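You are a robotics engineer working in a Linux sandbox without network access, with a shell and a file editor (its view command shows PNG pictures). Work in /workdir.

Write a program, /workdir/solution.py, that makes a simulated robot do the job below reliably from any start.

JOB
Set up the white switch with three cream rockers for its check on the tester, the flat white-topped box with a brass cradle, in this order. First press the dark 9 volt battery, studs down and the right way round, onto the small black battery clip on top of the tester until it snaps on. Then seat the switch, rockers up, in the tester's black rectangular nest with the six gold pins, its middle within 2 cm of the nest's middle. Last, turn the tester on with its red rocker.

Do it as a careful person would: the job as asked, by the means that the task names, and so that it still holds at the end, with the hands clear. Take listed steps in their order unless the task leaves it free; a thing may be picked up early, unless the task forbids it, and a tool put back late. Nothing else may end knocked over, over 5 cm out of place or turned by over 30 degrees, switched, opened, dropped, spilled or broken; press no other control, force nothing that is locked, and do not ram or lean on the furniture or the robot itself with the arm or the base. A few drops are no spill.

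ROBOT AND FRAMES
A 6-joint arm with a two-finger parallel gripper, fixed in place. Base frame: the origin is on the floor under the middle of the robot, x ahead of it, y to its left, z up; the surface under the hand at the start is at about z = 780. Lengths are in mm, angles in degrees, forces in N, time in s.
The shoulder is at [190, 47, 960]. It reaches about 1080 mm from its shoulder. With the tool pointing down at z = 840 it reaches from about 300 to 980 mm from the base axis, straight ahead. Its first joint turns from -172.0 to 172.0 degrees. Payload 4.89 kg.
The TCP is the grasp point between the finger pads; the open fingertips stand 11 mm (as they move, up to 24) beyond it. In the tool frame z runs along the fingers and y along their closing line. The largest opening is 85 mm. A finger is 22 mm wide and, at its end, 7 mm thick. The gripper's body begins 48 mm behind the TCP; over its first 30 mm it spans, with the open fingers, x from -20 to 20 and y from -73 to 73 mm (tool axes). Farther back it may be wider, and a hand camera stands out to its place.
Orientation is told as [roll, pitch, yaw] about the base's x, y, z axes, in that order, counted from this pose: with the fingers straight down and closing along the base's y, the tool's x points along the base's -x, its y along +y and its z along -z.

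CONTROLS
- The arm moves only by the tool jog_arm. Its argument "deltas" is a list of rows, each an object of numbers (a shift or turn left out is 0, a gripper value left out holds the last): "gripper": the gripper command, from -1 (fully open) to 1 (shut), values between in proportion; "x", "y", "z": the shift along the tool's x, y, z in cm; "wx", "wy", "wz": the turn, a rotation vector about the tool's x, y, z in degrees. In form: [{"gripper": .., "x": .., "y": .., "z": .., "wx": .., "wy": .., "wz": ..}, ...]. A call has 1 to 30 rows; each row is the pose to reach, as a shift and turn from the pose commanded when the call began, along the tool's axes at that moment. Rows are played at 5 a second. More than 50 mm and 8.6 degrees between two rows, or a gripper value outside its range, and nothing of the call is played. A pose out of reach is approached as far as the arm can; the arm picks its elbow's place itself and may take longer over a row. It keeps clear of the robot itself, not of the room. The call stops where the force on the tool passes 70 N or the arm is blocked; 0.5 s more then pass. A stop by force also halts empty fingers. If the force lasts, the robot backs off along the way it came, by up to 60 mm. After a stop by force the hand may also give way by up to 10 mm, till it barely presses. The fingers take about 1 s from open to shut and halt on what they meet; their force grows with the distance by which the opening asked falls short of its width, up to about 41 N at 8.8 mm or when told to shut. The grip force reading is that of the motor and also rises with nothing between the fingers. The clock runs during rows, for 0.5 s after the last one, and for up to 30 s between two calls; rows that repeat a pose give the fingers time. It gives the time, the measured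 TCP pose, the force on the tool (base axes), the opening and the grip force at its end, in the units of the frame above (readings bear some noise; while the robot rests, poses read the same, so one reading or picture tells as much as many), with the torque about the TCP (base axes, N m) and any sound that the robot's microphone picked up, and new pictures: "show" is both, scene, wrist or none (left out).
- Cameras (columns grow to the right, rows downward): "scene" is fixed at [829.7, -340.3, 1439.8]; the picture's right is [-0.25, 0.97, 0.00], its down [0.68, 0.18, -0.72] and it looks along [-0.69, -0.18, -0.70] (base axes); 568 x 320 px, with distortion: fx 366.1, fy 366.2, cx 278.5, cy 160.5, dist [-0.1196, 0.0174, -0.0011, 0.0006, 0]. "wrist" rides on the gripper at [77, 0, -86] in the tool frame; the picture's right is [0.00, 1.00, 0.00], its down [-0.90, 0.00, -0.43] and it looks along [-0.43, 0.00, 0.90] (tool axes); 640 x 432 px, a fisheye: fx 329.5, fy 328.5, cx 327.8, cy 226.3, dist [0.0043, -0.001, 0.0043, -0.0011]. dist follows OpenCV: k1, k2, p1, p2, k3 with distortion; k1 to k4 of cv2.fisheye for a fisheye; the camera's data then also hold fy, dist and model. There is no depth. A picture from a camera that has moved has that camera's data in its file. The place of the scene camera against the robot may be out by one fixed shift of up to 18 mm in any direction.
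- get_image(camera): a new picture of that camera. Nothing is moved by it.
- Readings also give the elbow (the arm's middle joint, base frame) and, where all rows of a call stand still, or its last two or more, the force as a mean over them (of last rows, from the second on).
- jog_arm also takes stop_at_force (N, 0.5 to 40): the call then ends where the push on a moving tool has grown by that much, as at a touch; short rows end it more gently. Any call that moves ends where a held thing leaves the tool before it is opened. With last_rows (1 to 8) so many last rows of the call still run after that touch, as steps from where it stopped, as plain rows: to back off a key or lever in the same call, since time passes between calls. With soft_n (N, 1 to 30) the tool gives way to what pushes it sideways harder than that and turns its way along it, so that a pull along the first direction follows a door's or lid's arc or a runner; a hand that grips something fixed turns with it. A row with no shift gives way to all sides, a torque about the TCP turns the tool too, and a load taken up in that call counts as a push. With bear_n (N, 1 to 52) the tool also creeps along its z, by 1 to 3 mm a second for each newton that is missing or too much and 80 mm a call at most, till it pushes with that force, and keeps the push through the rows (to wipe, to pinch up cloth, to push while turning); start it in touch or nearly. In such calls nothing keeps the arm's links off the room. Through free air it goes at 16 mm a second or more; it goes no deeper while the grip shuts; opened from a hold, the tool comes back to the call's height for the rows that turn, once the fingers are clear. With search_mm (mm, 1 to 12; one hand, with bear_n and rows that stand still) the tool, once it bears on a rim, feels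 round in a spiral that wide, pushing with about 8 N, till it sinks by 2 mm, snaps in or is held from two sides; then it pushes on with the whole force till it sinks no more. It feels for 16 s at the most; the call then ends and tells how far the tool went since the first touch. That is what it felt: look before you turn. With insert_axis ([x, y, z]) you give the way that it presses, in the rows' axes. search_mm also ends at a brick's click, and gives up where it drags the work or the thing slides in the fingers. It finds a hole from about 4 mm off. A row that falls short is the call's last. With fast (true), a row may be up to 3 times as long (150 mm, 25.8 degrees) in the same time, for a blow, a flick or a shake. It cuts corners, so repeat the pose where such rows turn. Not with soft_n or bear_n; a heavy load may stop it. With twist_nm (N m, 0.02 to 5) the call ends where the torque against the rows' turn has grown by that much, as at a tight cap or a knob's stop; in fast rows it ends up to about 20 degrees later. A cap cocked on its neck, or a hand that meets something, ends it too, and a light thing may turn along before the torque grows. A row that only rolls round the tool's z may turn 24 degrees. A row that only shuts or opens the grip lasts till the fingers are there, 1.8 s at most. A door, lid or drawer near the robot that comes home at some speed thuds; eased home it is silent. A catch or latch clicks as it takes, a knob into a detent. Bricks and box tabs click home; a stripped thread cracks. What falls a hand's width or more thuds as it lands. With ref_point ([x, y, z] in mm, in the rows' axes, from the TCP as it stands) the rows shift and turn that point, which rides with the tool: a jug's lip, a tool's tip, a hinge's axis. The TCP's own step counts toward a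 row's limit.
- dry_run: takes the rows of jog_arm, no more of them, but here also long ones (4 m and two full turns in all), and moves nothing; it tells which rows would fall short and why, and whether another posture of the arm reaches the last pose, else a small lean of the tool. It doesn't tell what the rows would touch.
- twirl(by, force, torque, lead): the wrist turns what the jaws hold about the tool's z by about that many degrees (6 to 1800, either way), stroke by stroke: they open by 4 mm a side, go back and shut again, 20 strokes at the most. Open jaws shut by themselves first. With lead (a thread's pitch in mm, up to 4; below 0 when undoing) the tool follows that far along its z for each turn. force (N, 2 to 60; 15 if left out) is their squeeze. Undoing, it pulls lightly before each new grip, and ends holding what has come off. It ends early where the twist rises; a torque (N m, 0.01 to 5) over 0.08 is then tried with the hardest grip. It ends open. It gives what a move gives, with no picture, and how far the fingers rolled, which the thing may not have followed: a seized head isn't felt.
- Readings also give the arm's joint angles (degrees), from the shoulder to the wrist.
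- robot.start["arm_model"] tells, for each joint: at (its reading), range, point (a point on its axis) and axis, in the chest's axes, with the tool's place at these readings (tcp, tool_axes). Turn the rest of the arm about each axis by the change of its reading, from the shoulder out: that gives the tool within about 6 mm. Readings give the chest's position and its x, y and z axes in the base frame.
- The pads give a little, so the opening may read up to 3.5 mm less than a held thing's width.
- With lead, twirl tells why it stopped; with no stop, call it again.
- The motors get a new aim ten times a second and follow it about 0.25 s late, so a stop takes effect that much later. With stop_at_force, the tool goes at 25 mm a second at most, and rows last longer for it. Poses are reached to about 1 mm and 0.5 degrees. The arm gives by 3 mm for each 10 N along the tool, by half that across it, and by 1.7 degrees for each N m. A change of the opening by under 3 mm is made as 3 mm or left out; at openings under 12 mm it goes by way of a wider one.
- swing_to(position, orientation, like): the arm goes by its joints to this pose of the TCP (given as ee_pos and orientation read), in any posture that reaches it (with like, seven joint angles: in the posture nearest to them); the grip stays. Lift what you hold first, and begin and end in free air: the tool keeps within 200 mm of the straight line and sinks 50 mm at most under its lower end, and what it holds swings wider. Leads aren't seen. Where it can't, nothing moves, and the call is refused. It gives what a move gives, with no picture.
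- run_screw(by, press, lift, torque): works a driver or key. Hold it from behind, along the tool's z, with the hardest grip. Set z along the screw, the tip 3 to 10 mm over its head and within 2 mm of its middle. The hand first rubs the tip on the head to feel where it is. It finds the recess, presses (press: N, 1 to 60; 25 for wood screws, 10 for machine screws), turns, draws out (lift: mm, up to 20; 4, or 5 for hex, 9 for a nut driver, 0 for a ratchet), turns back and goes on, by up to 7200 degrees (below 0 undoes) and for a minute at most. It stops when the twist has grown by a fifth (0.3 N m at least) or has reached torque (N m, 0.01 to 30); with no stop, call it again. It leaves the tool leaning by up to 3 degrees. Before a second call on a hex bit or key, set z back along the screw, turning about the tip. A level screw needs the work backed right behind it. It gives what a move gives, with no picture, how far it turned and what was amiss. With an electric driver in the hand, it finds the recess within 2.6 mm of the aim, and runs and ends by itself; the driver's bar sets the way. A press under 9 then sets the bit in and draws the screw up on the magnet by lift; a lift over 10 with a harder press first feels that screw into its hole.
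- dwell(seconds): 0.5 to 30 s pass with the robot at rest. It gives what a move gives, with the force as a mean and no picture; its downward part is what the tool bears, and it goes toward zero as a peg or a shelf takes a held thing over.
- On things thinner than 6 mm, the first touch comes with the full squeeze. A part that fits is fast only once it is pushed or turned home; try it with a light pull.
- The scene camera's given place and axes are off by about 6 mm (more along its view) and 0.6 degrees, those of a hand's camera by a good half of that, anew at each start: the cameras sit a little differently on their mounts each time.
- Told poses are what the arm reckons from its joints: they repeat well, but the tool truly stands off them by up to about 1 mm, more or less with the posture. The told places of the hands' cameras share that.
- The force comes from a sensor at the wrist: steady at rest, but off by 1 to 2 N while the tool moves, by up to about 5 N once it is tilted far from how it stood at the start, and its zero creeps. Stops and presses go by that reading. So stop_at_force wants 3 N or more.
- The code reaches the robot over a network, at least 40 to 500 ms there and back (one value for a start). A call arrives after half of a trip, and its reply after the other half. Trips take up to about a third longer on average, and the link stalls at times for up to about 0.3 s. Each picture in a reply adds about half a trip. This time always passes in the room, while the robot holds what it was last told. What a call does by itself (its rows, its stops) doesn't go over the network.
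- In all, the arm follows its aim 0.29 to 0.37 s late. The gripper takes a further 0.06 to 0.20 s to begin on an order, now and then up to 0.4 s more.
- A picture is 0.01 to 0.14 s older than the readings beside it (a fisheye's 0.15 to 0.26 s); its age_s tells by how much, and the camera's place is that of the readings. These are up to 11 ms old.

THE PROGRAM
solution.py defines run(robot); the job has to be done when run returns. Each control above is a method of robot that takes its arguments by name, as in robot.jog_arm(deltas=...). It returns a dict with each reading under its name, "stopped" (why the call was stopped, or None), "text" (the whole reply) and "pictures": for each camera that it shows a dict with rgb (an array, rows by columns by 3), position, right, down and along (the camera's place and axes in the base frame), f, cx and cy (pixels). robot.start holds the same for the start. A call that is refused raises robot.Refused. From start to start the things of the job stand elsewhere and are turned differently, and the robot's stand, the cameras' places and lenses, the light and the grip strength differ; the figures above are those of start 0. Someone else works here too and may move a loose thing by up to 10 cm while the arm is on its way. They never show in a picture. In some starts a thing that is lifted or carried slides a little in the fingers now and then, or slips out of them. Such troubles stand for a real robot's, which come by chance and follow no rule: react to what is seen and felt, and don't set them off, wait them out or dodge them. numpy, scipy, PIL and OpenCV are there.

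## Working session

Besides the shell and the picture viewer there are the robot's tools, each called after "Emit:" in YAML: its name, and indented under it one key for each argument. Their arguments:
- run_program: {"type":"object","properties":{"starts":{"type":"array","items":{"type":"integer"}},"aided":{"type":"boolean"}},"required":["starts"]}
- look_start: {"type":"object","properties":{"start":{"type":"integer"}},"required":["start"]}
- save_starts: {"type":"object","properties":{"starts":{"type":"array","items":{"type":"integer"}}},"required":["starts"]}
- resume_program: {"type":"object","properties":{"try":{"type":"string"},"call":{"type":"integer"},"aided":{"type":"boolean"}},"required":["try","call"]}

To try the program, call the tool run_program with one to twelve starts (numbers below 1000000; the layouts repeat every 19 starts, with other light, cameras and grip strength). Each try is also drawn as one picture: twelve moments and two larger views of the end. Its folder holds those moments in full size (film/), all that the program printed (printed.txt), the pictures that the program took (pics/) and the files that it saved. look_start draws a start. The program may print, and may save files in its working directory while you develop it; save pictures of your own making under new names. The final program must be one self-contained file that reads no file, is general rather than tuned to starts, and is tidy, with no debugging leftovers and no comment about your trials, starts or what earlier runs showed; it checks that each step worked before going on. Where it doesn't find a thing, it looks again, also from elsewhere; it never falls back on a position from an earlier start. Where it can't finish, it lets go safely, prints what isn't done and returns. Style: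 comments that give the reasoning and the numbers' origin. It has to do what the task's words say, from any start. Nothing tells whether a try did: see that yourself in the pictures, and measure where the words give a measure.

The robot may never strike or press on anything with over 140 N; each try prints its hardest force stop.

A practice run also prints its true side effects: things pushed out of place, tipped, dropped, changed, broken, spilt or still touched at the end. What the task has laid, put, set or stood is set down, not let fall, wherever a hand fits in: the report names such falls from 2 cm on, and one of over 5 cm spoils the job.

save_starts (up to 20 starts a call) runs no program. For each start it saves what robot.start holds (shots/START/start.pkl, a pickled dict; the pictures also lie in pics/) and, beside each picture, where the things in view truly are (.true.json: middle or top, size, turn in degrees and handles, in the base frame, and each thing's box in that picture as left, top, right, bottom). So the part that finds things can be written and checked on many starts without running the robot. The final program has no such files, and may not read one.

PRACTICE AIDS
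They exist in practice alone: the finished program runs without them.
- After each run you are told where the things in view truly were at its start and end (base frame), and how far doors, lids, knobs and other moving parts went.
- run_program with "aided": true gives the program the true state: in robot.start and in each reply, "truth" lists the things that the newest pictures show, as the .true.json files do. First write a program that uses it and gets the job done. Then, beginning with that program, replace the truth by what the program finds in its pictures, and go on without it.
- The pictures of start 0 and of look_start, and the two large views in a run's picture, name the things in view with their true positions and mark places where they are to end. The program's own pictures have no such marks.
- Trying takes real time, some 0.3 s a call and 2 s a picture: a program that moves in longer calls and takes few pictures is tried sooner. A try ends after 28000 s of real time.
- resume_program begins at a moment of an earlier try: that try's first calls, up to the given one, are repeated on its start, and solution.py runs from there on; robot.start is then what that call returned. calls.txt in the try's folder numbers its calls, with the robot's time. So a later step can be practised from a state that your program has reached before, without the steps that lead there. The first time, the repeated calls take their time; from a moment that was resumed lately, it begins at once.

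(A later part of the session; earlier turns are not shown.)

```bash
cd /workdir/dev; head -c 29000 src/p5_job.py
```

```text
# ---------------------------------------------------------------- the job

class Unfinished(Exception):
    """The job can't be carried on."""


Plan = namedtuple('Plan', 'grip goal height')       # height: of the thing's origin on its way
ANY_ATTITUDE = Rotation.random(700, random_state=0).as_matrix()     # one lies within about 12 degrees of any other


def yaws(attitude, step, period=360):
    return [turn('z', yaw) @ attitude for yaw in np.arange(0, period, step)]


def cheapest(options):
    return sorted((option for option in options if np.isfinite(option[0])), key=lambda option: option[0])


class Job:
    def __init__(self, robot):
        self.robot, self.arm = robot, Arm(robot)
        self.battery, self.switch = Battery(), Switch()
        self.mount = np.zeros(6)
        self.home = self.arm.pose
        self.wide_views = [View(robot.start['pictures']['scene'], robot.start, np.zeros(6)),
                           View(robot.start['pictures']['wrist'], robot.start, self.mount)]
        self.close_views = []       # of the thing found last
        self.poses = {}             # shape: where it was last seen
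        self.hold = None            # while something is in the hand
        self.hitches = 0            # grips that went wrong, so that another one is tried

    @property
    def tester(self):
        return self.poses[TESTER]

    def others(self, shape):
        return [(other, pose) for other, pose in self.poses.items() if other is not shape]

    # ------------------------------------------------------------ looking

    def look(self, camera='wrist'):
        picture = self.robot.get_image(camera=camera)['pictures'][camera]
        return View(picture, self.arm.reading, self.mount if camera == 'wrist' else np.zeros(6))

    def look_at(self, point, height, roll, ahead=0.0):
        """Looks from `height` over a point, which lies `ahead` toward the camera; leans out for far ones."""
        point = np.asarray(point, float)
        sideways = np.cross(unit((point - self.arm.shoulder) * [1, 1, 0]), UP)
        for lean in np.outer(np.arange(0, 46, 5), sideways):
            pose = self.arm.compose(point + spin(lean) @ UP * height, roll, lean)
            pose = pose.shifted(-ahead * pose.R[:, 0])
            pose = pose.shifted(UP * max(TRAVEL_HEIGHT - 15 + np.linalg.norm(lean) - pose.p[2], 0))
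            if self.arm.reaches(pose):
                self.arm.travel(pose, OPEN)
                return self.look()
        return None

    def roll(self, limit=100):
        return float(np.clip(self.arm.split(self.arm.pose)[0], -limit, limit))

    def lookouts(self, near=None):
        """Batches of wide views: those at hand or one over `near`, then from places that fan out over the bench."""
        middle = self.tester.p if TESTER in self.poses else self.home.p
        points = [self.arm.shoulder + turn('z', heading(middle - self.arm.shoulder) + swing) @ X * out for swing, out
                  in ((0, 560), (-30, 560), (0, 760), (-25, 760), (30, 560), (25, 760), (-55, 620))]
        if near is None:
            yield self.wide_views
        for point in points if near is None else [near] + points:
            views = [self.look_at([*point[:2], TABLE], 300, 0, ahead=40), self.look('scene')]
            yield [view for view in views if view]

    def find_tester(self):
        """Finds the tester, and with it the hand camera's mounting error: several mm, where 1 mm counts."""
        middle = np.r_[self.arm.shoulder[:2], TABLE + TESTER_HEIGHT]
        for views in self.lookouts():
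            found = survey(views[0], TESTER, yaws(np.eye(3), 10), middle, 950, 5.0)
            for score, guess in distinct(found, 150)[:2]:
                # Twice, in case it was moved between the views.
                if score > 0.35 and (self.calibrate(guess) or self.calibrate(guess)):
                    return
        raise Unfinished('the tester was not found')

    def spot_tester(self, view, guess, reach, freedom):
        attitudes = [turn('z', guess.yaw + change) for change in range(-45, 46, 5)]
        found = survey(view, TESTER, attitudes, guess.p, reach, 3.0)
        if not found:
            return guess, 0.0
        return fit([view], TESTER, max(found, key=lambda item: item[0])[1], freedom, self.others(TESTER))

    def calibrate(self, guess):
        # Turning the hand shows the camera's shift, and changing the height tells that from its tilt.
        views, apparent = [], []
        for height, roll, aim in ((280, -110, 0), (130, -20, 0.5 * NEST), (200, 70, 0), (90, 140, 0.6 * CLIP)):
            view = self.look_at(guess.at(np.zeros(3) + aim), height, roll, ahead=30)
            pose, support = self.spot_tester(view, guess, 110, (50, 50, 10, 1, 1, 10)) if view else (None, 0)
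            if support < 0.45:
                return False
            views.append(view)
            apparent.append(pose)
            guess = Pose(turn('z', pose.yaw), np.r_[pose.p[:2], guess.p[2]])
        pose, support = fit(views, TESTER, guess, FLAT, spans=(9, 3, 2, 2), apparent=apparent)
        if support < 0.65 or min(fit([view], TESTER, pose, FLAT, spans=())[1] for view in views) < 0.5:
            self.mount[:] = 0
            return False
        self.poses[TESTER] = pose
        self.wide_views = self.wide_views[:1] + views[::2]
        return True

    def track_tester(self, view):
        """Follows the tester, which is loose, in a view; tells whether it was seen."""
        pose, support = fit([view], TESTER, self.tester, FLAT, self.others(TESTER))
        if support < 0.6:
            pose, support = max((pose, support), self.spot_tester(view, self.tester, 130, FLAT), key=lambda item: item[1])
        if support > 0.45:
            change = pose @ self.tester.inverse()
            for shape, other in self.others(TESTER):
                if other.p[2] > self.tester.p[2] and TESTER.distance(self.tester.local([other.p]))[0] < 32:
                    self.poses[shape] = change @ other      # what stands on it goes along
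            self.poses[TESTER] = pose
        return support > 0.45

    def look_at_tester(self, aim):
        for height in (130, 280):
            view = self.look_at(self.tester.at(aim), height, self.roll(160), ahead=20)
            if view and self.track_tester(view):
                return view
        raise Unfinished('the tester is out of sight')

    def backdrop(self, thing):
        """What to allow for in matching a thing on the tester: the things to discount, and the ground's colour.

        The battery is easily mixed up with the tester's dark parts; the switch hides them, and shows only against them.
        """
        return ((), GREY) if thing.white else (self.others(thing.shape), WHITE)

    def candidates(self, thing, view, middle, radius, rests):
        """Places in a view where a thing may rest, on the bench or on the tester."""
        found, close = [], radius < 300
        for attitude, height in rests:
            # Both things look the same after half a turn about their own z.
            attitudes = yaws(attitude, thing.yaw_step if close else 15, 180 if abs(attitude[2, 2]) > 0.9 else 360)
            found += survey(view, thing.shape, attitudes, np.r_[middle[:2], TABLE + height], radius, 1.2,
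                            self.others(thing.shape))
            if close and np.linalg.norm((middle - self.tester.p)[:2]) < radius + 130:
                for level in (0, 15):       # on its top, or on the nest or in the cradle
                    above = survey(view, thing.shape, attitudes, np.r_[middle[:2], self.tester.p[2] + level + height],
                                   radius, 1.2, *self.backdrop(thing))
                    found += [item for item in above if (np.abs(self.tester.local(item[1].p)[:2]) < [125, 85]).all()]
        return found

    def tumbled(self, thing, views, place):
        """Guesses for a thing that leans on something near a place, at any angle and at an unknown height."""
        shape, backdrop = thing.shape, self.backdrop(thing)
        cell = np.abs(shape.corners).max() / 22
        found = [match(views[0], shape, [R], place, 12 * cell, cell, *backdrop)[0] for R in ANY_ATTITUDE]
        guesses = []
        for _, guess in best_first(found)[:20]:
            pose, support = fit(views[:1], shape, guess, (10, 10, 3, 15, 15, 15), self.others(shape), (8, 5, 3, 2))
            ray = unit(pose.p - views[0].camera().p)
            score, pose = best_first([match(views[1], shape, [pose.R], pose.p + ray * depth, 3, cell, *backdrop)[0]
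                                      for depth in range(-44, 45, 4)])[0]
            guesses.append((score + support, pose))
        return [pose for _, pose in best_first(guesses)[:8]]

    def judge(self, thing, views, guesses):
        """Fits guesses to two views; gives the best pose that really is the thing, or None."""
        shape, others, fits = thing.shape, self.others(thing.shape), []
        for guess in guesses:
            turned = [turn('z', change) @ guess.R for change in range(-12, 13, 3)]
            pose = match(views[0], shape, turned, guess.p, 3, 0.8, ground=GREY if thing.white else WOOD)[0][1]
            pose = fit(views[:1], shape, pose, FLAT, others, spans=(4, 2.5))[0]
            level, support = fit(views, shape, pose, (30, 30, 30, 0, 0, 30), others, spans=(12, 6, 3, 2))
            # Most things rest on a face, and a free tilt always fits a little better, so it has to earn its place.
            fits.append((support + 0.12 * (np.abs(level.R[2]).max() > 0.9999), support, level))
            for start in (pose, level):
                tilted, support = fit(views, shape, start, LOOSE, others, spans=(12, 6, 3, 2))
                fits.append((support, support, tilted))
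        for _, support, pose in best_first(fits)[:5]:
            pose = thing.confirm(views, pose) if support > 0.58 else None
            if pose and pose.at(shape.corners)[:, 2].min() > TABLE - 5:
                for attitude, height in thing.rests:        # on the bench, its height is known
                    if abs(pose.R[2] @ attitude[2]) > 0.9999 and abs(pose.p[2] - TABLE - height) < 3.5:
                        return fit(views, shape, Pose(pose.R, np.r_[pose.p[:2], TABLE + height]), FLAT, others)[0]
                return pose
        return None

    def inspect(self, thing, place, last):
        """Seeks a thing within 130 mm of a place, and measures it from two sides. `last` is where the hand left it."""
        roll, nearby = self.roll(), last is not None and np.linalg.norm((place - last.p)[:2]) < 250
        first = self.look_at([*place[:2], TABLE + 20], 190, roll)
        if first is None:
            return None
        if np.linalg.norm((place - self.tester.p)[:2]) < 220:
            self.track_tester(first)

        def clusters():
            if nearby and fit([first], thing.shape, last, (5, 5, 2, 2, 2, 5), self.others(thing.shape))[1] > 0.5:
                yield [last]
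            found = self.candidates(thing, first, place, 130, thing.rests)
            for score, best in distinct(found, 40)[:3]:
                if score > 0.25:
                    yield [pose for _, pose in best_first(found) if np.linalg.norm((pose.p - best.p)[:2]) < 40][:6]

        for guesses in clusters():
            second = self.look_at(guesses[0].p, 100, roll - np.copysign(80, roll))
            pose = second and self.judge(thing, [first, second], guesses)
            if second and not pose and nearby:
                pose = self.judge(thing, [first, second], self.tumbled(thing, [first, second], guesses[0].p))
            if pose:
                self.close_views = [first, second]
                return pose
        return None

    def places(self, thing, last):
        """Where to seek a thing, in order: where it was left or lost, then wherever wide views suggest."""
        if last is not None:
            yield last.p
            if np.linalg.norm((last.p - self.tester.p)[:2]) < 220:
                yield self.tester.p
        for views in self.lookouts(last and last.p):
            rests = thing.rests[:1] if views is self.wide_views else thing.rests
            found = [item for view in views for item in self.candidates(thing, view, self.arm.shoulder, 1000, rests)]
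            yield from (pose.p for score, pose in distinct(found, 90)[:3] if score > 0.45)

    def find(self, thing):
        last = self.poses.pop(thing.shape, None)
        for place in self.places(thing, last):
            pose = self.inspect(thing, place, last)
            if pose:
                self.poses[thing.shape] = pose
                return
        raise Unfinished(f'the {thing.name} was not found')

    def free_spots(self, near, room):
        """Some places near by, on bare wood with this much room round them and at an easy reach."""
        view = self.look_at([*near[:2], TABLE], 280, self.roll(), ahead=30)
        if view is None:
            return []
        self.wide_views.append(view)
        sheet = Sheet(view, [*near[:2], TABLE], 260, 3.0, level=True)
        points = sheet.points()
        wood = self.seen_free(points.reshape(-1, 3)).reshape(points.shape[:2]).astype(np.uint8)
        clear = cv2.distanceTransform(np.pad(wood, 1), cv2.DIST_L2, 5)[1:-1:5, 1:-1:5].ravel() * sheet.cell
        points = points[::5, ::5].reshape(-1, 3)
        clear = np.minimum(clear, TESTER.distance(self.tester.local(points)))
        out = np.linalg.norm((points - self.arm.shoulder)[:, :2], axis=1)
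        merit = np.minimum(clear, 2 * room) - np.linalg.norm((points - near)[:, :2], axis=1) / 2
        good = np.flatnonzero((clear > room) & (out > 430) & (out < 820))
        return [pose.p for _, pose in distinct([(merit[k], Pose(np.eye(3), points[k])) for k in good], 60)[:3]]

    def seen_free(self, points):
        """Whether bare bench has shown through each point, so that no clutter stands there."""
        return np.any([view.wood[view.index(points)] for view in self.wide_views + self.close_views], axis=0)

    # ------------------------------------------------------------ planning

    def clearance(self, shape, points):
        """How far points stay from the other things."""
        return min(other.distance(pose.local(points)).min() for other, pose in self.others(shape))

    def awkwardness(self, thing, tool, width):
        """A cost for a pose of the hand round a thing; infinite where it can't be taken."""
        lean = slant(-tool.R[:, 2])
        if lean > 62:
            return np.inf
        fingers, body = (tool.at(points) for points in hand_points(width + SPREAD))
        fingers = np.vstack([fingers, tool.at(hand_points(width)[0])])
        body = np.vstack([body, self.arm.wrist_joints(tool) - UP * 60])
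        if (fingers[:, 2].min() < TABLE + 1.8 or body[:, 2].min() < TABLE + 20
                or abs(self.arm.split(tool)[0]) > self.arm.ROLL_LIMIT
                or not (self.arm.reaches(tool) and self.arm.reaches(self.arm.backed_off(tool)))):
            return np.inf
        room = min(self.clearance(thing.shape, fingers), self.clearance(thing.shape, body) - 12)
        if room < 0.8:
            return np.inf
        # The bench's clutter isn't modelled, so what comes low is better kept where it was seen to be bare.
        depths = np.r_[(fingers[:, 2] < TABLE + 18) / 40, np.maximum(TABLE + 100 - body[:, 2], 0) / 400 * (lean > 30)]
        doubt = depths[depths > 0] @ ~self.seen_free(np.vstack([fingers, body])[depths > 0])
        return 0.4 * max(4 - room, 0) + lean / 20 + doubt

    def carrying_height(self, thing, pose, grip, goal):
        """The lowest height at which thing and hand pass everything, even after a slide."""
        hand, outline = np.vstack(hand_points(grip.width)), thing.shape.samples[::5]
        for rise in range(15, 110, 6):
            height = max(pose.p[2], goal.p[2]) + rise
            ends = [p.shifted(UP * (height - p.p[2])) @ grip.pose for p in (pose, goal)]
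            for tool in [ends[0], *self.arm.route(*ends, step=15, angle=12)]:
                body = (tool @ grip.pose.inverse()).at(outline)
                points = np.vstack([tool.at(hand), body, body - UP * thing.sink])
                if self.clearance(thing.shape, points) < 3 or points[:, 2].min() < TABLE + 3:
                    break
            else:
                return height
        return None

    def plan(self, thing, goals, most_lean=62):
        """The easiest grip that takes a thing to one of the goals, or None."""
        pose, options = self.poses[thing.shape], []
        # The goals differ only by turns about the vertical.
        grips = [grip for grip in thing.grips if goals and slant(-goals[0].R @ grip.pose.R[:, 2]) <= most_lean]
        picks = [(grip.cost + self.awkwardness(thing, pose @ grip.pose, grip.width), grip) for grip in grips]
        for (cost, grip), goal in itertools.product(cheapest(picks)[:80], goals):
            turning = abs(self.arm.split(goal @ grip.pose)[0] - self.arm.split(pose @ grip.pose)[0]) / 200
            options.append((cost + turning + self.awkwardness(thing, goal @ grip.pose, grip.width), grip, goal))
        options = cheapest(options)
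        options = options[min(3 * self.hitches, len(options) // 2):]
        for _, grip, goal in options[:12] + options[12::max(len(options) // 30, 1)]:
            height = self.carrying_height(thing, pose, grip, goal)
            if height is not None:
                above = [p.shifted(UP * (height - p.p[2])) for p in (pose, goal)]
                path = [p @ grip.pose for p in (pose, *above, goal)]
                if self.arm.can_follow([self.arm.backed_off(path[0]), *path, self.arm.backed_off(path[-1])]):
                    return Plan(grip, goal, height)
        return None

    def plan_layover(self, thing):
        """For a thing that has fallen awkwardly: to bare bench, the right way up or else just clear of things."""
        pose = self.poses[thing.shape]
        spots = self.free_spots(pose.p, np.abs(thing.shape.corners).max() + 20)
        for attitude, height in thing.layovers:
            plan = self.plan(thing, [Pose(R, spot + UP * height) for spot in spots for R in yaws(attitude, 45)])
            if plan:
                return plan
        raise Unfinished(f'the {thing.name} lies where the hand cannot take it')

    # ------------------------------------------------------------ handling

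    def holds(self):
        """Whether the thing is still in the grip that it was taken with; the pads give by up to 3.5 mm."""
        return self.hold is not None and abs(self.arm.opening - self.hold.grip.width) < 5

    def pick(self, thing, grip):
        """Takes a thing, after a last look that it is still there; tells whether it is held."""
        pose = self.poses[thing.shape]
        back = self.arm.backed_off(pose @ grip.pose)
        self.arm.travel(back, OPEN)
        now, support = fit([self.look()], thing.shape, pose, (3, 3, 0, 0, 0, 3), self.others(thing.shape), axes=back.R)
        if support > 0.4 and np.linalg.norm(now.p - pose.p) < 4:
            tool = now @ grip.pose
            self.arm.grip(grip.width + SPREAD)
            if self.arm.go(tool, step=5, rest=1, stop_at_force=5):
                error = self.arm.pose.local(tool.p) * [1, 0, 1]     # along y the fingers centre it
                self.arm.grip(0)
                self.hold = Hold(grip, grip.pose.inverse().shifted(error), self.look())
                if self.holds():
                    return True
                self.release()
            self.arm.go(back, step=15)
        self.hitches += 1
        return False

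    def release(self):
        """Opens just enough, and draws the fingers back clear."""
        self.arm.grip(min(max(self.hold.grip.leave, self.arm.opening + SPREAD), OPEN))
        self.hold = None
        self.arm.go(self.arm.backed_off(self.arm.pose), step=12)

    def put_down(self):
        """Lowers whatever is still between the fingers onto what is under it."""
        if self.hold is not None:
            self.arm.jog([{}] * 5)          # time for empty fingers to shut
            if self.arm.opening > 4:
                tool = self.arm.pose
                self.arm.go(tool.shifted(UP * (TABLE + 20 - tool.p[2])), step=3, stop_at_force=4)
                self.release()
            self.hold = None

    def carry(self, goal, height):
        """Lifts the held thing to a height and takes it over a goal; tells whether it is still held."""
        lifted, arrived = (pose.shifted(UP * (height - pose.p[2])) @ self.hold.pose.inverse()
                           for pose in (self.arm.pose @ self.hold.pose, goal))
        return self.arm.go(lifted, step=20) and self.holds() and self.arm.go(arrived, step=30, rest=2) and self.holds()

    def set_down(self, thing, goal, on_tester):
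        """Brings the held thing down into its goal, and tells whether it got there.

        On the way it looks how the thing has slid in the fingers, and where the tester is now.
        """
        seat, held, seen = self.tester.inverse() @ goal, self.hold.pose, not on_tester
        nudges = [0 * X, 0 * X, 1.2 * Y, -1.2 * Y, 1.2 * X, -1.2 * X] if on_tester else [0 * X] * 2
        for _ in range(10):
            view = self.look()
            held = thing.in_hand(self.hold, view, self.others(thing.shape)) or held
            self.poses[thing.shape] = view.tool @ held
            if on_tester:
                seen = self.track_tester(view) or seen
                goal = self.tester @ seat.shifted(nudges[0])
            place = goal @ held.inverse()
            hover, off = place.shifted(UP * thing.hover), (view.tool @ held).p - goal.p
            if not seen:
                self.arm.go(self.arm.pose.shifted(UP * max(120 - off[2], 0)), rest=2)
            elif np.linalg.norm(off[:2]) > 12 and on_tester:
                # The tester was moved: go over it at a height that clears all on it.
                high = UP * (thing.sink + 55)
                if self.arm.go(self.arm.pose.shifted(UP * max(high[2] - off[2], 0))):
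                    self.arm.go(place.shifted(high), step=30, rest=2)
            elif off[2] > thing.hover + 6:
                self.arm.go(hover, step=5, rest=2, stop_at_force=4)
            elif self.arm.go(hover, step=5, rest=1) and self.arm.settle(hover):
                touched = self.arm.feel_down(place, 10)
                if self.holds() and touched and self.arm.pose.p[2] < place.p[2] + 4:
                    self.poses[thing.shape] = goal
                    return True
                nudges.pop(0)               # it stands on a rim, or has slid on the way down
                self.arm.go(self.arm.pose.shifted(UP * thing.hover), step=10, rest=2)
            if not (self.holds() and nudges):
                break
        return False

    def move(self, thing, seats):
        """One try at bringing a thing to one of its seats on the tester, or to where that can be done.

        Tells whether the hand set it into a seat.
        """
        start = self.poses[thing.shape]
        direct = self.plan(thing, [self.tester @ seat for seat in seats], most_lean=30)
        grip, goal, height = direct or self.plan_layover(thing)
        if not self.pick(thing, grip):
            return False
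        done = landed = self.carry(goal, height) and self.set_down(thing, goal, on_tester=direct is not None)
        if not done and self.holds():
            self.hitches += 1               # back to where it stood, for a fresh look and another grip
            landed = self.carry(start, height) and self.set_down(thing, start, on_tester=False)
        if landed:
            self.release()
        else:
            self.poses[thing.shape] = self.arm.pose @ self.hold.pose
            self.put_down()
        return done and direct is not None

    def sits_in(self, thing, seat, sideways, upward):
        """Whether a thing was seen in its seat, either way round."""
        off = (self.tester @ seat).inverse() @ self.poses[thing.shape]
        return (np.linalg.norm(off.p[:2]) < sideways and abs(off.p[2]) < upward
                and slant(off.R[:, 2]) < 4 and abs(wrap(off.yaw, 180)) < 5)

    def touch(self, point, yaw):
        """Sets the shut fingertips on a point, with the tool at this yaw or half a turn from it."""
        poses = [Pose(turn('z', yaw + half) @ TOOL_DOWN, point + UP * fingertip(0)) for half in (0, 180)]
        roll = self.roll(180)
        pose = min(poses, key=lambda p: abs(self.arm.split(p)[0] - roll) + 1000 * (abs(self.arm.split(p)[0]) > 160))
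        above = pose.shifted(UP * max(20, TRAVEL_HEIGHT - pose.p[2]))
        self.arm.travel(above, 0)
        before = self.tester
        if not self.track_tester(self.look()) or np.linalg.norm(before.at(CLIP) - self.tester.at(CLIP)) > 4:
            return False
        pose = self.tester @ before.inverse() @ pose
        return self.arm.feel_down(pose, 6) and abs(self.arm.pose.p[2] - pose.p[2]) < 7

    def rise(self):
        tool = self.arm.pose
        self.arm.go(tool.shifted(UP * max(35, TRAVEL_HEIGHT - tool.p[2])), step=25)

    # ------------------------------------------------------------ the three steps

    def feel_top(self):
        """The tool's height with the shut fingertips on the tester's top: the datum for the battery's height."""
        for _ in range(3):
            if self.touch(self.tester.at(BARE_TOP), self.tester.yaw):
                height = self.arm.bear(5)
                self.rise()
                return height
            self.rise()
            self.look_at_tester(BARE_TOP)
        raise Unfinished('the top of the tester could not be felt')

    def press_battery(self, datum, insist):
        """Presses the battery that stands on the clip. Gives 'on', 'wrong' (way round) or 'missed'.

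        Its studs can't be seen, but can be felt: its top stands 50.6 mm over the tester's with like
        studs meeting, 49.8 mm the right way round, and 48.7 mm once snapped on.
        """
        top = self.poses[BATTERY].at([0, 0, BATTERY_TOP])
        result = 'missed'
        if self.touch(top, self.tester.yaw):
            height = self.arm.bear(5) - datum
            if height < 50.25 or insist:
                for force in (10, 17, 25, 35, 48):          # push fits take up to 45 N
                    if self.arm.heard('snap'):
                        break
                    self.arm.bear(force)
                height = self.arm.bear(5) - datum
            result = 'on' if self.arm.heard('snap') or height < 49.0 else 'wrong'
        self.rise()
        return result

    def fit_battery(self):
        battery, datum = self.battery, self.feel_top()
        seats = [Pose(turn('z', half), CLIP + UP * (49.8 - BATTERY_TOP)) for half in (0, 180)]
        wrong, placed = 0, False
        self.find(self.switch)      # it may be in the fingers' way
        self.find(battery)
        for _ in range(20):
            wanted = seats
            # Once it has snapped it is never pulled at again: the tester would come along.
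            if self.arm.heard('snap') or (placed and self.sits_in(battery, seats[0], 1.8, 4)):
                result = self.press_battery(datum, insist=wrong >= 2)
                if result == 'on':
                    return
                if result == 'missed':
                    self.look_at_tester(CLIP)
                    self.find(battery)
                    continue
                wrong += 1
                wanted = [min(seats, key=lambda seat: (self.tester @ seat).R[:, 0] @ self.poses[BATTERY].R[:, 0])]
            placed = self.move(battery, wanted)
            self.find(battery)
        raise Unfinished('the battery would not snap on')

    def seat_switch(self):
        seats = [Pose(turn('z', half), NEST + UP * SWITCH_HEIGHT) for half in (0, 180)]
        self.hitches = 0
        self.find(self.switch)
        for _ in range(14):
            # If it fell into the nest, it is taken up again and set down.
            placed = self.move(self.switch, seats)
            self.find(self.switch)
            if placed and self.sits_in(self.switch, seats[0], 4, 4):
                return
        raise Unfinished('the switch would not go into the nest')

    def lamp_is_lit(self):
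        """Dark, the READY lamp is 0.55 times as bright as the white round it; lit, 0.9 times."""
        view = self.look_at_tester(READY_LAMP)
        rings = [[READY_LAMP + turn('z', angle) @ X * radius for angle in range(0, 360, 20)] for radius in (1, 7)]
        lamp, white = (view.colours(self.tester.at(ring)).sum(1) for ring in rings)
        return len(lamp) > 0 and len(white) > 0 and np.median(lamp) > 0.72 * np.median(white)

    def switch_on(self):
        self.arm.sounds.clear()
        for _ in range(4):
            # With the fingers' width across the rocker, they miss the cradle's wall.
            pressed = self.arm.heard('click') or self.touch(self.tester.at(ROCKER_ON_END), self.tester.yaw + 90)
            
```

```bash
cd /workdir/dev; tail -c +29001 src/p5_job.py; echo ------; cat src/debug.py; cat show.sh build.sh
```

```text
for force in (5, 9, 14, 21, 30, 42):            # a switch takes up to 40 N
                if pressed and not self.arm.heard('click'):
                    self.arm.bear(force)
            self.rise()
            if self.lamp_is_lit() and pressed:
                return
        raise Unfinished('the READY lamp stays dark')

    def withdraw(self):
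        self.put_down()
        self.rise()
        self.look_at(self.tester.p if TESTER in self.poses else [*self.home.p[:2], TABLE], 220, self.roll(160))


def run(robot):
    job = Job(robot)
    steps = [('find the tester', job.find_tester), ('snap the battery onto the clip', job.fit_battery),
             ('seat the switch in the nest', job.seat_switch), ('turn the tester on', job.switch_on)]
    try:
        while steps:
            steps[0][1]()
            print('Done:', steps.pop(0)[0])
    except (Unfinished, robot.Refused) as trouble:
        print(f'Stopped: {trouble}. Not done:', '; '.join(name for name, _ in steps))
    job.withdraw()
------


# ======== DEBUG (dev only)
import pickle as _pk, time as _time, traceback as _tb
np.set_printoptions(precision=1, suppress=True, linewidth=200)
_out = open('dbg.txt', 'w'); _S = dict(job=None, K={}, n=0, depth=0); _views = []; _vf = open('views.pkl', 'wb')
_N = {BATTERY: '9 volt battery', SWITCH: 'white triple switch', TESTER: 'continuity tester'}
def _P(*a): print('%5.1f' % _S['job'].arm.reading['clock'], ' ' * _S['depth'], *a, file=_out, flush=True)
def _f(x):
    if isinstance(x, Pose): return f'<{x.p} y{x.yaw:.1f} t{slant(x.R[:, 2]):.1f}>'
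    if isinstance(x, Plan): return f'Plan(w{x.grip.width} tcp{x.grip.pose.p} a{x.grip.pose.R[:,2]} goal{_f(x.goal)} h{x.height:.0f})'
    if isinstance(x, (Battery, Switch)): return x.name
    if isinstance(x, View): return f'view{getattr(x, "n", "")}'
    if isinstance(x, Hold): return ''
    if isinstance(x, Grip): return f'grip{x.width}'
    if isinstance(x, (tuple, list)): return '(' + ','.join(_f(y) for y in x[:3]) + ')'
    if isinstance(x, float): return '%.2f' % x
    return str(x)
def _truth(shape):
    t = _S['K'].get(_N[shape])
    return '' if t is None else f"TRUE {t['centre']} y{t['yaw']} t{t['tilt']} {t['foot_top_z']}"
def _wrap(cls, name, extra=None):
    old = getattr(cls, name)
    def new(self, *a, **k):
        _S['depth'] += 1; t = _time.process_time()
        try: r = old(self, *a, **k)
        finally: _S['depth'] -= 1
        _P(name, *[_f(x) for x in a if not isinstance(x, list)], '->', _f(r), extra(self, a, r) if extra else '', '[%.1fs]' % (_time.process_time() - t) if _time.process_time() - t > 1.5 else '')
        return r
    setattr(cls, name, new)
_oi = Job.__init__
def _init(self, robot):
    _S['job'] = self; _oi(self, robot)
    for t in robot.start.get('truth', []): _S['K'][t['name']] = t
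    og = robot.get_image
    class R:
        Refused = robot.Refused; start = robot.start
        def __getattr__(s, n): return getattr(robot, n)
        def get_image(s, **k):
            r = og(**k)
            for t in r.get('truth', []): _S['K'][t['name']] = t
            return r
    self.robot = R()
Job.__init__ = _init
_ol = Job.look
def _look(self, camera='wrist'):
    v = _ol(self, camera); v.n = len(_views)
    _views.append(dict(pic={**v.lens, 'rgb': cv2.imencode('.png', v.rgb)[1]}, reading={k: self.arm.reading[k] for k in ('ee_pos', 'orientation', 'gripper_width', 'clock')}, mount=v.mount,
                       poses={_N[s]: (p.R, p.p) for s, p in self.poses.items()}, truth={n: _S['K'].get(n) for n in _N.values()}))
    _pk.dump(_views[-1], _vf); _vf.flush(); _views[-1] = None
    return v
Job.look = _look
_oj = Arm.jog
def _jog(self, rows, **o):
    r = _oj(self, rows, **o); d = self.reading
    if d['stopped'] or d.get('heard') or 'out of reach' in d['text'] or 'bear_n' in o:
        _P('   jog', o, d['ee_pos'], 'F', d.get('mean force', d['wrist_force']), 'w', d['gripper_width'], 'HEARD ' + str(d['heard']) if d.get('heard') else '', (d['stopped'] or '')[:60], 'SHORT' if 'out of reach' in d['text'] else '')
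    return r
Arm.jog = _jog
_wrap(Job, 'calibrate', lambda s, a, r: f"{np.round(s.mount, 2).tolist()} {_f(s.poses.get(TESTER))} {_truth(TESTER)}")
_wrap(Job, 'find', lambda s, a, r: _f(s.poses[a[0].shape]) + _truth(a[0].shape))
_wrap(Job, 'inspect', lambda s, a, r: f'v{len(_views) - 1}')
_wrap(Job, 'track_tester', lambda s, a, r: _f(s.tester))
for _c in (Battery, Switch): _wrap(_c, 'in_hand', lambda s, a, r: f"moved {_f(a[0].pose.inverse() @ r)} world {_f(a[1].tool @ r)} {_truth(s.shape)}" if r else _truth(s.shape))
_ofp = follow_pattern
def follow_pattern(*a):
    r = _ofp(*a); _P('  pattern %.2f' % r[1]); return r
_wrap(Job, 'pick', lambda s, a, r: f"w{s.arm.opening} f{s.arm.reading['finger_force']}")
for _n in ('plan', 'free_spots', 'set_down', 'carry', 'lamp_is_lit', 'tumbled', 'move', 'feel_top', 'press_battery', 'touch', 'switch_on', 'sits_in', 'put_down'): _wrap(Job, _n)
_of = fit
_oj2 = Job.judge
def _judge(self, thing, views, guesses):
    global fit
    sup = []
    def f2(v, *a, **k):
        r = _of(v, *a, **k)
        if len(v) > 1: sup.append(round(float(r[1]), 2))
        return r
    fit = f2
    try: r = _oj2(self, thing, views, guesses)
    finally: fit = _of
    _P('  judge', [max(sup[k:k + 3]) for k in range(0, len(sup), 3)], _f(r)); return r
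Job.judge = _judge
_run = run
def run(robot):
    try: (globals().get('experiment') or _run)(robot)
    except Exception: _P(_tb.format_exc()); raise

#!/bin/bash
# show.sh RUN: the notable lines of each start's log
for d in /workdir/runs/$1_start*; do echo "== $(basename $d) $(tail -1 $d/printed.txt) t=$(tail -1 $d/dbg.txt | cut -c1-6)"; grep "Traceback\|Error\|left the\|-> None v\|in_hand.*-> None\|pick.*False\|set_down.*False\|track_tester.*False\|touch.*False\|sits_in.*False\|lamp.*False\|missed\|calibrate.*False\|free_spots\|SHORT" $d/dbg.txt | sed -e 's/; the comm.*//' -e 's/  */ /g' | cut -c1-${2:-150}; done
#!/bin/bash
# build.sh [extra files]: joins the parts into solution.py
cd /workdir/dev; cat src/p0*.py src/p1*.py src/p2*.py src/p3*.py src/p4*.py src/p5*.py "$@" > ../solution.py; python -m py_compile ../solution.py && wc -l ../solution.py
```

```bash
cd /workdir/runs; cut -c1-260 015_start3/dbg.txt | sed -n '/find switch/,$p' | tail -60
```

```text
217.8    track_tester view32 -> True <[ 417.3 -579.8  816. ] y83.7 t0.0> 
221.9       jog {'stop_at_force': 4} [374.9, -645.9, 856.7] F [-0.2, -0.2, 1.6] w 57.7  stopped in row 4: the force on the tool changed by as much a 
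223.4       pattern 0.87
223.4    in_hand  view33 -> <[-26.1   0.    2.5] y90.0 t179.2> moved <[ 0.  -0.3  0.3] y0.0 t0.8> world <[ 400.7 -648.3  873.3] y83.5 t0.4> TRUE [401.0, -649.0, 861.0] y-97.0 t0 [849.0, 874.0] 
223.4    track_tester view33 -> True <[ 417.8 -579.7  816. ] y83.8 t0.0> 
226.3       pattern 0.91
226.3    in_hand  view34 -> <[-26.4   0.    3.1] y90.0 t179.4> moved <[ 0.  -0.6 -0.3] y0.0 t0.6> world <[ 401.7 -648.7  858.2] y84.0 t0.4> TRUE [402.0, -649.0, 847.0] y-96.0 t1 [834.0, 860.0] 
226.3    track_tester view34 -> True <[ 417.5 -579.5  816. ] y83.8 t0.0> 
229.5       jog {'stop_at_force': 4} [374.5, -644.4, 856.6] F [-1.1, 0.3, 2.1] w 57.7  stopped in row 3: the force on the tool changed by as much a 
231.1       pattern 0.91
231.1    in_hand  view35 -> <[-26.4   0.    2.8] y90.0 t179.5> moved <[ 0.  -0.6  0. ] y0.0 t0.5> world <[ 400.8 -647.6  872.8] y83.9 t0.2> TRUE [401.0, -648.0, 861.0] y-96.0 t0 [849.0, 874.0] 
231.1    track_tester view35 -> True <[ 417.5 -579.5  816. ] y83.7 t0.0> 
233.7       pattern 0.89
233.7    in_hand  view36 -> <[-26.6   0.    2.8] y90.0 t179.4> moved <[ 0.  -0.8 -0. ] y0.0 t0.6> world <[ 402.7 -648.8  858.2] y83.4 t0.4> TRUE [402.0, -649.0, 847.0] y-97.0 t0 [834.0, 860.0] 
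233.7    track_tester view36 -> True <[ 417.4 -579.4  816. ] y83.7 t0.0> 
238.5       jog {'stop_at_force': 4} [376.6, -645.7, 847.4] F [-0.6, -1.3, 0.2] w 57.7  stopped in row 4: the force on the tool changed by as much a 
239.9       pattern 0.89
239.9    in_hand  view37 -> <[-26.4   0.    2.8] y90.0 t179.3> moved <[ 0.  -0.7  0. ] y0.0 t0.7> world <[ 402.8 -648.3  864.1] y83.3 t0.7> TRUE [402.0, -648.0, 853.0] y-97.0 t0 [840.0, 865.0] 
239.9    track_tester view37 -> True <[ 417.6 -579.7  816. ] y83.8 t0.0> 
243.8       jog {'stop_at_force': 4} [375.7, -644.5, 848.9] F [-0.9, -0.6, 1.7] w 57.7  stopped in row 4: the force on the tool changed by as much a 
245.2       pattern 0.91
245.2    in_hand  view38 -> <[-26.5   0.    2.9] y90.0 t179.4> moved <[ 0.  -0.7 -0.1] y0.0 t0.6> world <[ 402.1 -647.3  865.3] y83.8 t0.4> TRUE [402.0, -647.0, 854.0] y-96.0 t1 [841.0, 867.0] 
245.2    track_tester view38 -> True <[ 417.3 -579.7  816. ] y83.7 t0.0> 
247.7   set_down switch <[ 402.2 -650.3  839.5] y83.4 t0.0> -> False  [8.3s]
251.8   carry <[ 432.5 -787.   803.5] y-3.4 t0.0> 878.50 -> True  
251.8       pattern 0.96
251.8    in_hand  view39 -> <[-25.7   0.    2.6] y90.0 t179.9> moved <[0.  0.1 0.2] y0.0 t0.1> world <[ 432.1 -787.5  878.6] y-3.4 t0.3> TRUE [432.0, -788.0, 867.0] y177.0 t0 [854.0, 880.0] 
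255.7       pattern 0.95
255.7    in_hand  view40 -> <[-25.8   0.    2.6] y90.0 t179.8> moved <[0.  0.  0.2] y0.0 t0.2> world <[ 432.4 -786.8  822.1] y-3.4 t0.2> TRUE [432.0, -787.0, 810.0] y177.0 t0 [798.0, 823.0] 
261.9       jog {'stop_at_force': 4} [434.1, -761.7, 806.5] F [-0.3, 0.6, 2.3] w 57.7  stopped in row 6: the force on the tool changed by as much a 
261.9   set_down switch <[ 432.5 -787.   803.5] y-3.4 t0.0> -> True  
265.2  move switch -> False  [10.4s]
267.5    track_tester view41 -> True <[ 418.5 -580.7  816. ] y83.4 t0.0> 
270.7      judge [0.86, 0.84] <[ 432.3 -787.4  803.5] y-3.5 t0.0>
270.7   inspect switch [ 432.5 -787.   803.5] <[ 432.5 -787.   803.5] y-3.4 t0.0> -> <[ 432.3 -787.4  803.5] y-3.5 t0.0> v42 
270.7  find switch -> None <[ 432.3 -787.4  803.5] y-3.5 t0.0>TRUE [432.0, -788.0, 792.0] y177.0 t0 [780.0, 805.0] 
270.7   plan switch -> Plan(w58.0 tcp[  0.  -26.    2.6] a[ 0.  0. -1.] goal<[ 402.5 -649.3  839.5] y83.4 t0.0> h878)  
283.4   pick switch grip58.0 -> True w57.7 f36.7 
288.2   carry <[ 402.5 -649.3  839.5] y83.4 t0.0> 878.50 -> True  
288.2       pattern 0.89
288.2    in_hand  view45 -> <[26.7  0.   3.2] y90.0 t179.8> moved <[ 0.  -0.  -0.2] y0.0 t0.2> world <[ 402.9 -649.   877.6] y83.2 t0.2> TRUE [403.0, -649.0, 867.0] y-97.0 t1 [854.0, 879.0] 
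288.2    track_tester view45 -> True <[ 417.3 -579.7  816. ] y83.8 t0.0> 
290.9       pattern 0.87
290.9    in_hand  view46 -> <[26.7  0.   3. ] y90.0 t179.8> moved <[ 0. -0. -0.] y0.0 t0.2> world <[ 402.  -648.7  859.2] y83.7 t0.3> TRUE [402.0, -649.0, 848.0] y-96.0 t1 [835.0, 861.0] 
290.9    track_tester view46 -> True <[ 417.4 -579.6  816. ] y83.8 t0.0> 
297.2       jog {'stop_at_force': 4} [428.7, -651.4, 843.0] F [0.2, 0.5, 2.5] w 57.7  stopped in row 7: the force on the tool changed by as much a 
297.2   set_down switch <[ 402.5 -649.3  839.5] y83.4 t0.0> -> True  [1.6s]
299.7  move switch -> True  [2.3s]
301.9    track_tester view47 -> True <[ 417.  -579.7  816. ] y83.7 t0.0> 
305.2      judge [0.82] <[ 402.3 -648.5  839.4] y84.0 t0.0>
305.2   inspect switch [ 401.8 -648.3  839.5] <[ 401.8 -648.3  839.5] y83.8 t0.0> -> <[ 402.3 -648.5  839.4] y84.0 t0.0> v48 
305.2  find switch -> None <[ 402.3 -648.5  839.4] y84.0 t0.0>TRUE [402.0, -649.0, 828.0] y-96.0 t0 [816.0, 841.0] 
305.2  sits_in switch <[-70.    8.   23.5] y0.0 t0.0> 4 4 -> True  
308.7    track_tester view49 -> True <[ 417.6 -580.6  816. ] y83.7 t0.0> 
314.2       jog {'stop_at_force': 4} [477.0, -493.2, 844.9] F [-0.2, 0.4, 1.7] w 0.0 HEARD click stopped in row 8: the force on the tool changed by as much a 
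314.2   touch [ 476.  -492.2  821. ] 173.69 -> True  
316.9    track_tester view50 -> True <[ 417.8 -580.   816. ] y83.9 t0.0> 
316.9   lamp_is_lit -> True  
316.9  switch_on -> None  
316.9  put_down -> None  
```

```bash
cd /workdir/runs; cut -c1-240 015_start10/dbg.txt | tail -62; ls 015_start10; cat 015_start10/printed.txt
```

```text
166.6   touch [ 491.3 -622.   865.9] -109.68 -> True  
168.7      jog {'bear_n': 5} [491.5, -622.4, 889.4] F [0.68, -0.05, 4.38] w 0.0   
170.8      jog {'bear_n': 10} [491.8, -622.8, 889.3] F [0.67, 0.23, 8.85] w 0.0   
173.0      jog {'bear_n': 17} [491.9, -622.5, 888.3] F [-0.1, 1.0, 15.09] w 0.0 HEARD snap  
175.2      jog {'bear_n': 5} [491.9, -622.5, 888.4] F [0.3, -0.52, 6.92] w 0.0   
176.5  press_battery 839.40 -> on  
183.5      judge [0.91, 0.91] <[ 121.9 -664.3  803.5] y-3.3 t0.0>
183.5   inspect switch [ 121.9 -664.2  803.5] <[ 121.9 -664.2  803.5] y-3.2 t0.0> -> <[ 121.9 -664.3  803.5] y-3.3 t0.0> v22 
183.5  find switch -> None <[ 121.9 -664.3  803.5] y-3.3 t0.0>TRUE [122.0, -664.0, 792.0] y177.0 t0 [780.0, 805.0] 
183.5   plan switch -> Plan(w58.0 tcp[  0.  -26.    2.6] a[ 0.  0. -1.] goal<[ 514.2 -462.9  839.5] y70.1 t0.0> h884)  
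197.4   pick switch grip58.0 -> True w57.6 f20.4 
199.6       jog {} [120.3, -689.7, 880.3] F [0.4, -0.7, -0.9] w 18.8  stopped in row 5: the held thing left the tool; the commande 
199.6   carry <[ 514.2 -462.9  839.5] y70.1 t0.0> 884.50 -> False  
201.5   put_down -> None  
201.5  move switch -> False  
210.9      judge [0.89, 0.89, 0.87] <[ 122.1 -661.7  803.5] y-3.6 t0.0>
210.9   inspect switch [ 121.7 -664.4  878.6] <[ 121.7 -664.4  878.6] y-3.2 t0.3> -> <[ 122.1 -661.7  803.5] y-3.6 t0.0> v26 [3.0s]
210.9  find switch -> None <[ 122.1 -661.7  803.5] y-3.6 t0.0>TRUE [122.0, -662.0, 792.0] y176.0 t0 [780.0, 805.0] [3.0s]
210.9   plan switch -> Plan(w58.0 tcp[ 0.  26.   2.6] a[ 0.  0. -1.] goal<[ 514.2 -462.9  839.5] y70.1 t0.0> h884)  
226.1   pick switch grip58.0 -> True w57.6 f20.1 
228.2       jog {} [123.6, -635.5, 886.1] F [0.1, -1.1, -0.3] w 39.2  stopped in row 5: the held thing left the tool; the commande 
228.2   carry <[ 514.2 -462.9  839.5] y70.1 t0.0> 884.50 -> False  
230.2   put_down -> None  
230.2  move switch -> False  
239.3      judge [0.89, 0.87, 0.85] <[ 122.1 -660.1  803.5] y-3.4 t0.0>
239.3   inspect switch [ 121.9 -661.5  883.2] <[ 121.9 -661.5  883.2] y-3.7 t0.1> -> <[ 122.1 -660.1  803.5] y-3.4 t0.0> v30 [3.0s]
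239.3  find switch -> None <[ 122.1 -660.1  803.5] y-3.4 t0.0>TRUE [122.0, -660.0, 792.0] y177.0 t0 [780.0, 805.0] [3.0s]
239.3   plan switch -> Plan(w58.0 tcp[ 0.  26.   2.6] a[ 0.  0. -1.] goal<[ 514.2 -462.9  839.5] y70.1 t0.0> h884)  
254.4   pick switch grip58.0 -> True w57.6 f20.7 
261.0   carry <[ 514.2 -462.9  839.5] y70.1 t0.0> 884.50 -> True  
261.0       pattern 0.87
261.0    in_hand  view33 -> <[-26.1   0.    3.2] y90.0 t179.9> moved <[ 0.  -0.4 -0.6] y0.0 t0.1> world <[ 515.1 -463.7  883.7] y70.0 t0.1> TRUE [515.0, -464.0, 873.0] y-110.0 t0 [860.0, 886.0] 
261.0    track_tester view33 -> True <[ 482.4 -526.9  816. ] y-109.7 t0.0> 
264.5       pattern 0.87
264.5    in_hand  view34 -> <[-26.2   0.    2.9] y90.0 t179.9> moved <[ 0.  -0.5 -0.3] y0.0 t0.1> world <[ 514.2 -463.7  858.8] y70.0 t0.1> TRUE [514.0, -464.0, 848.0] y-110.0 t0 [835.0, 860.0] 
264.5    track_tester view34 -> True <[ 482.8 -526.7  816. ] y-109.8 t0.0> 
268.7       jog {'stop_at_force': 4} [489.0, -454.5, 847.0] F [0.5, 0.2, 0.5] w 57.6  stopped in row 3: the force on the tool changed by as much a 
270.4       pattern 0.88
270.4    in_hand  view35 -> <[-25.8   0.    2.4] y90.0 t179.6> moved <[ 0.  -0.2  0.2] y0.0 t0.4> world <[ 513.3 -463.   864. ] y70.5 t0.2> TRUE [513.0, -463.0, 852.0] y-110.0 t0 [840.0, 865.0] 
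270.4    track_tester view35 -> True <[ 483.  -526.7  816. ] y-109.8 t0.0> 
276.1       jog {'stop_at_force': 4} [489.9, -455.0, 848.7] F [0.5, -1.0, -1.2] w 57.6  stopped in row 3: the force on the tool changed by as much a 
277.9       pattern 0.91
277.9    in_hand  view36 -> <[-26.   0.   3.] y90.0 t179.9> moved <[ 0.  -0.4 -0.4] y0.0 t0.1> world <[ 514.5 -463.8  864.6] y70.5 t0.6> TRUE [515.0, -464.0, 853.0] y-110.0 t1 [840.0, 867.0] 
277.9    track_tester view36 -> True <[ 482.7 -526.7  816. ] y-109.8 t0.0> 
280.7       pattern 0.88
280.7    in_hand  view37 -> <[-25.9   0.    2.7] y90.0 t179.8> moved <[ 0.  -0.2 -0.1] y0.0 t0.2> world <[ 515.5 -463.2  858.9] y70.5 t0.4> TRUE [515.0, -463.0, 848.0] y-110.0 t0 [835.0, 861.0] 
280.7    track_tester view37 -> True <[ 482.7 -526.8  816. ] y-109.8 t0.0> 
288.4       jog {'stop_at_force': 4} [490.5, -454.7, 842.3] F [0.3, -0.3, 0.3] w 57.6  stopped in row 6: the force on the tool changed by as much a 
288.4   set_down switch <[ 514.2 -462.9  839.5] y70.1 t0.0> -> True  [3.3s]
291.5  move switch -> True  [4.3s]
294.4    track_tester view38 -> True <[ 482.7 -526.8  816. ] y-109.9 t0.0> 
298.8      judge [0.78] <[ 514.2 -463.9  839.1] y70.0 t0.0>
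298.8   inspect switch [ 515.  -464.   839.5] <[ 515.  -464.   839.5] y70.2 t0.0> -> <[ 514.2 -463.9  839.1] y70.0 t0.0> v39 
298.8  find switch -> None <[ 514.2 -463.9  839.1] y70.0 t0.0>TRUE [514.0, -463.0, 828.0] y-110.0 t0 [816.0, 841.0] 
298.8  sits_in switch <[-70.    8.   23.5] y0.0 t0.0> 4 4 -> True  
303.3    track_tester view40 -> True <[ 482.1 -526.6  816. ] y-110.0 t0.0> 
309.5       jog {'stop_at_force': 4} [403.9, -597.7, 844.7] F [0.9, -1.3, 0.6] w 0.0 HEARD click stopped in row 8: the force on the tool changed by as much a 
309.5   touch [ 404.9 -598.1  821. ] -19.85 -> True  
312.8    track_tester view41 -> True <[ 482.5 -526.6  816. ] y-109.8 t0.0> 
312.8   lamp_is_lit -> True  
312.8  switch_on -> None  
312.8  put_down -> None  
calls.txt
dbg.txt
film
film.png
pics
printed.txt
solution.py
views.pkl
Done: find the tester
Done: snap the battery onto the clip
Done: seat the switch in the nest
Done: turn the tester on
```

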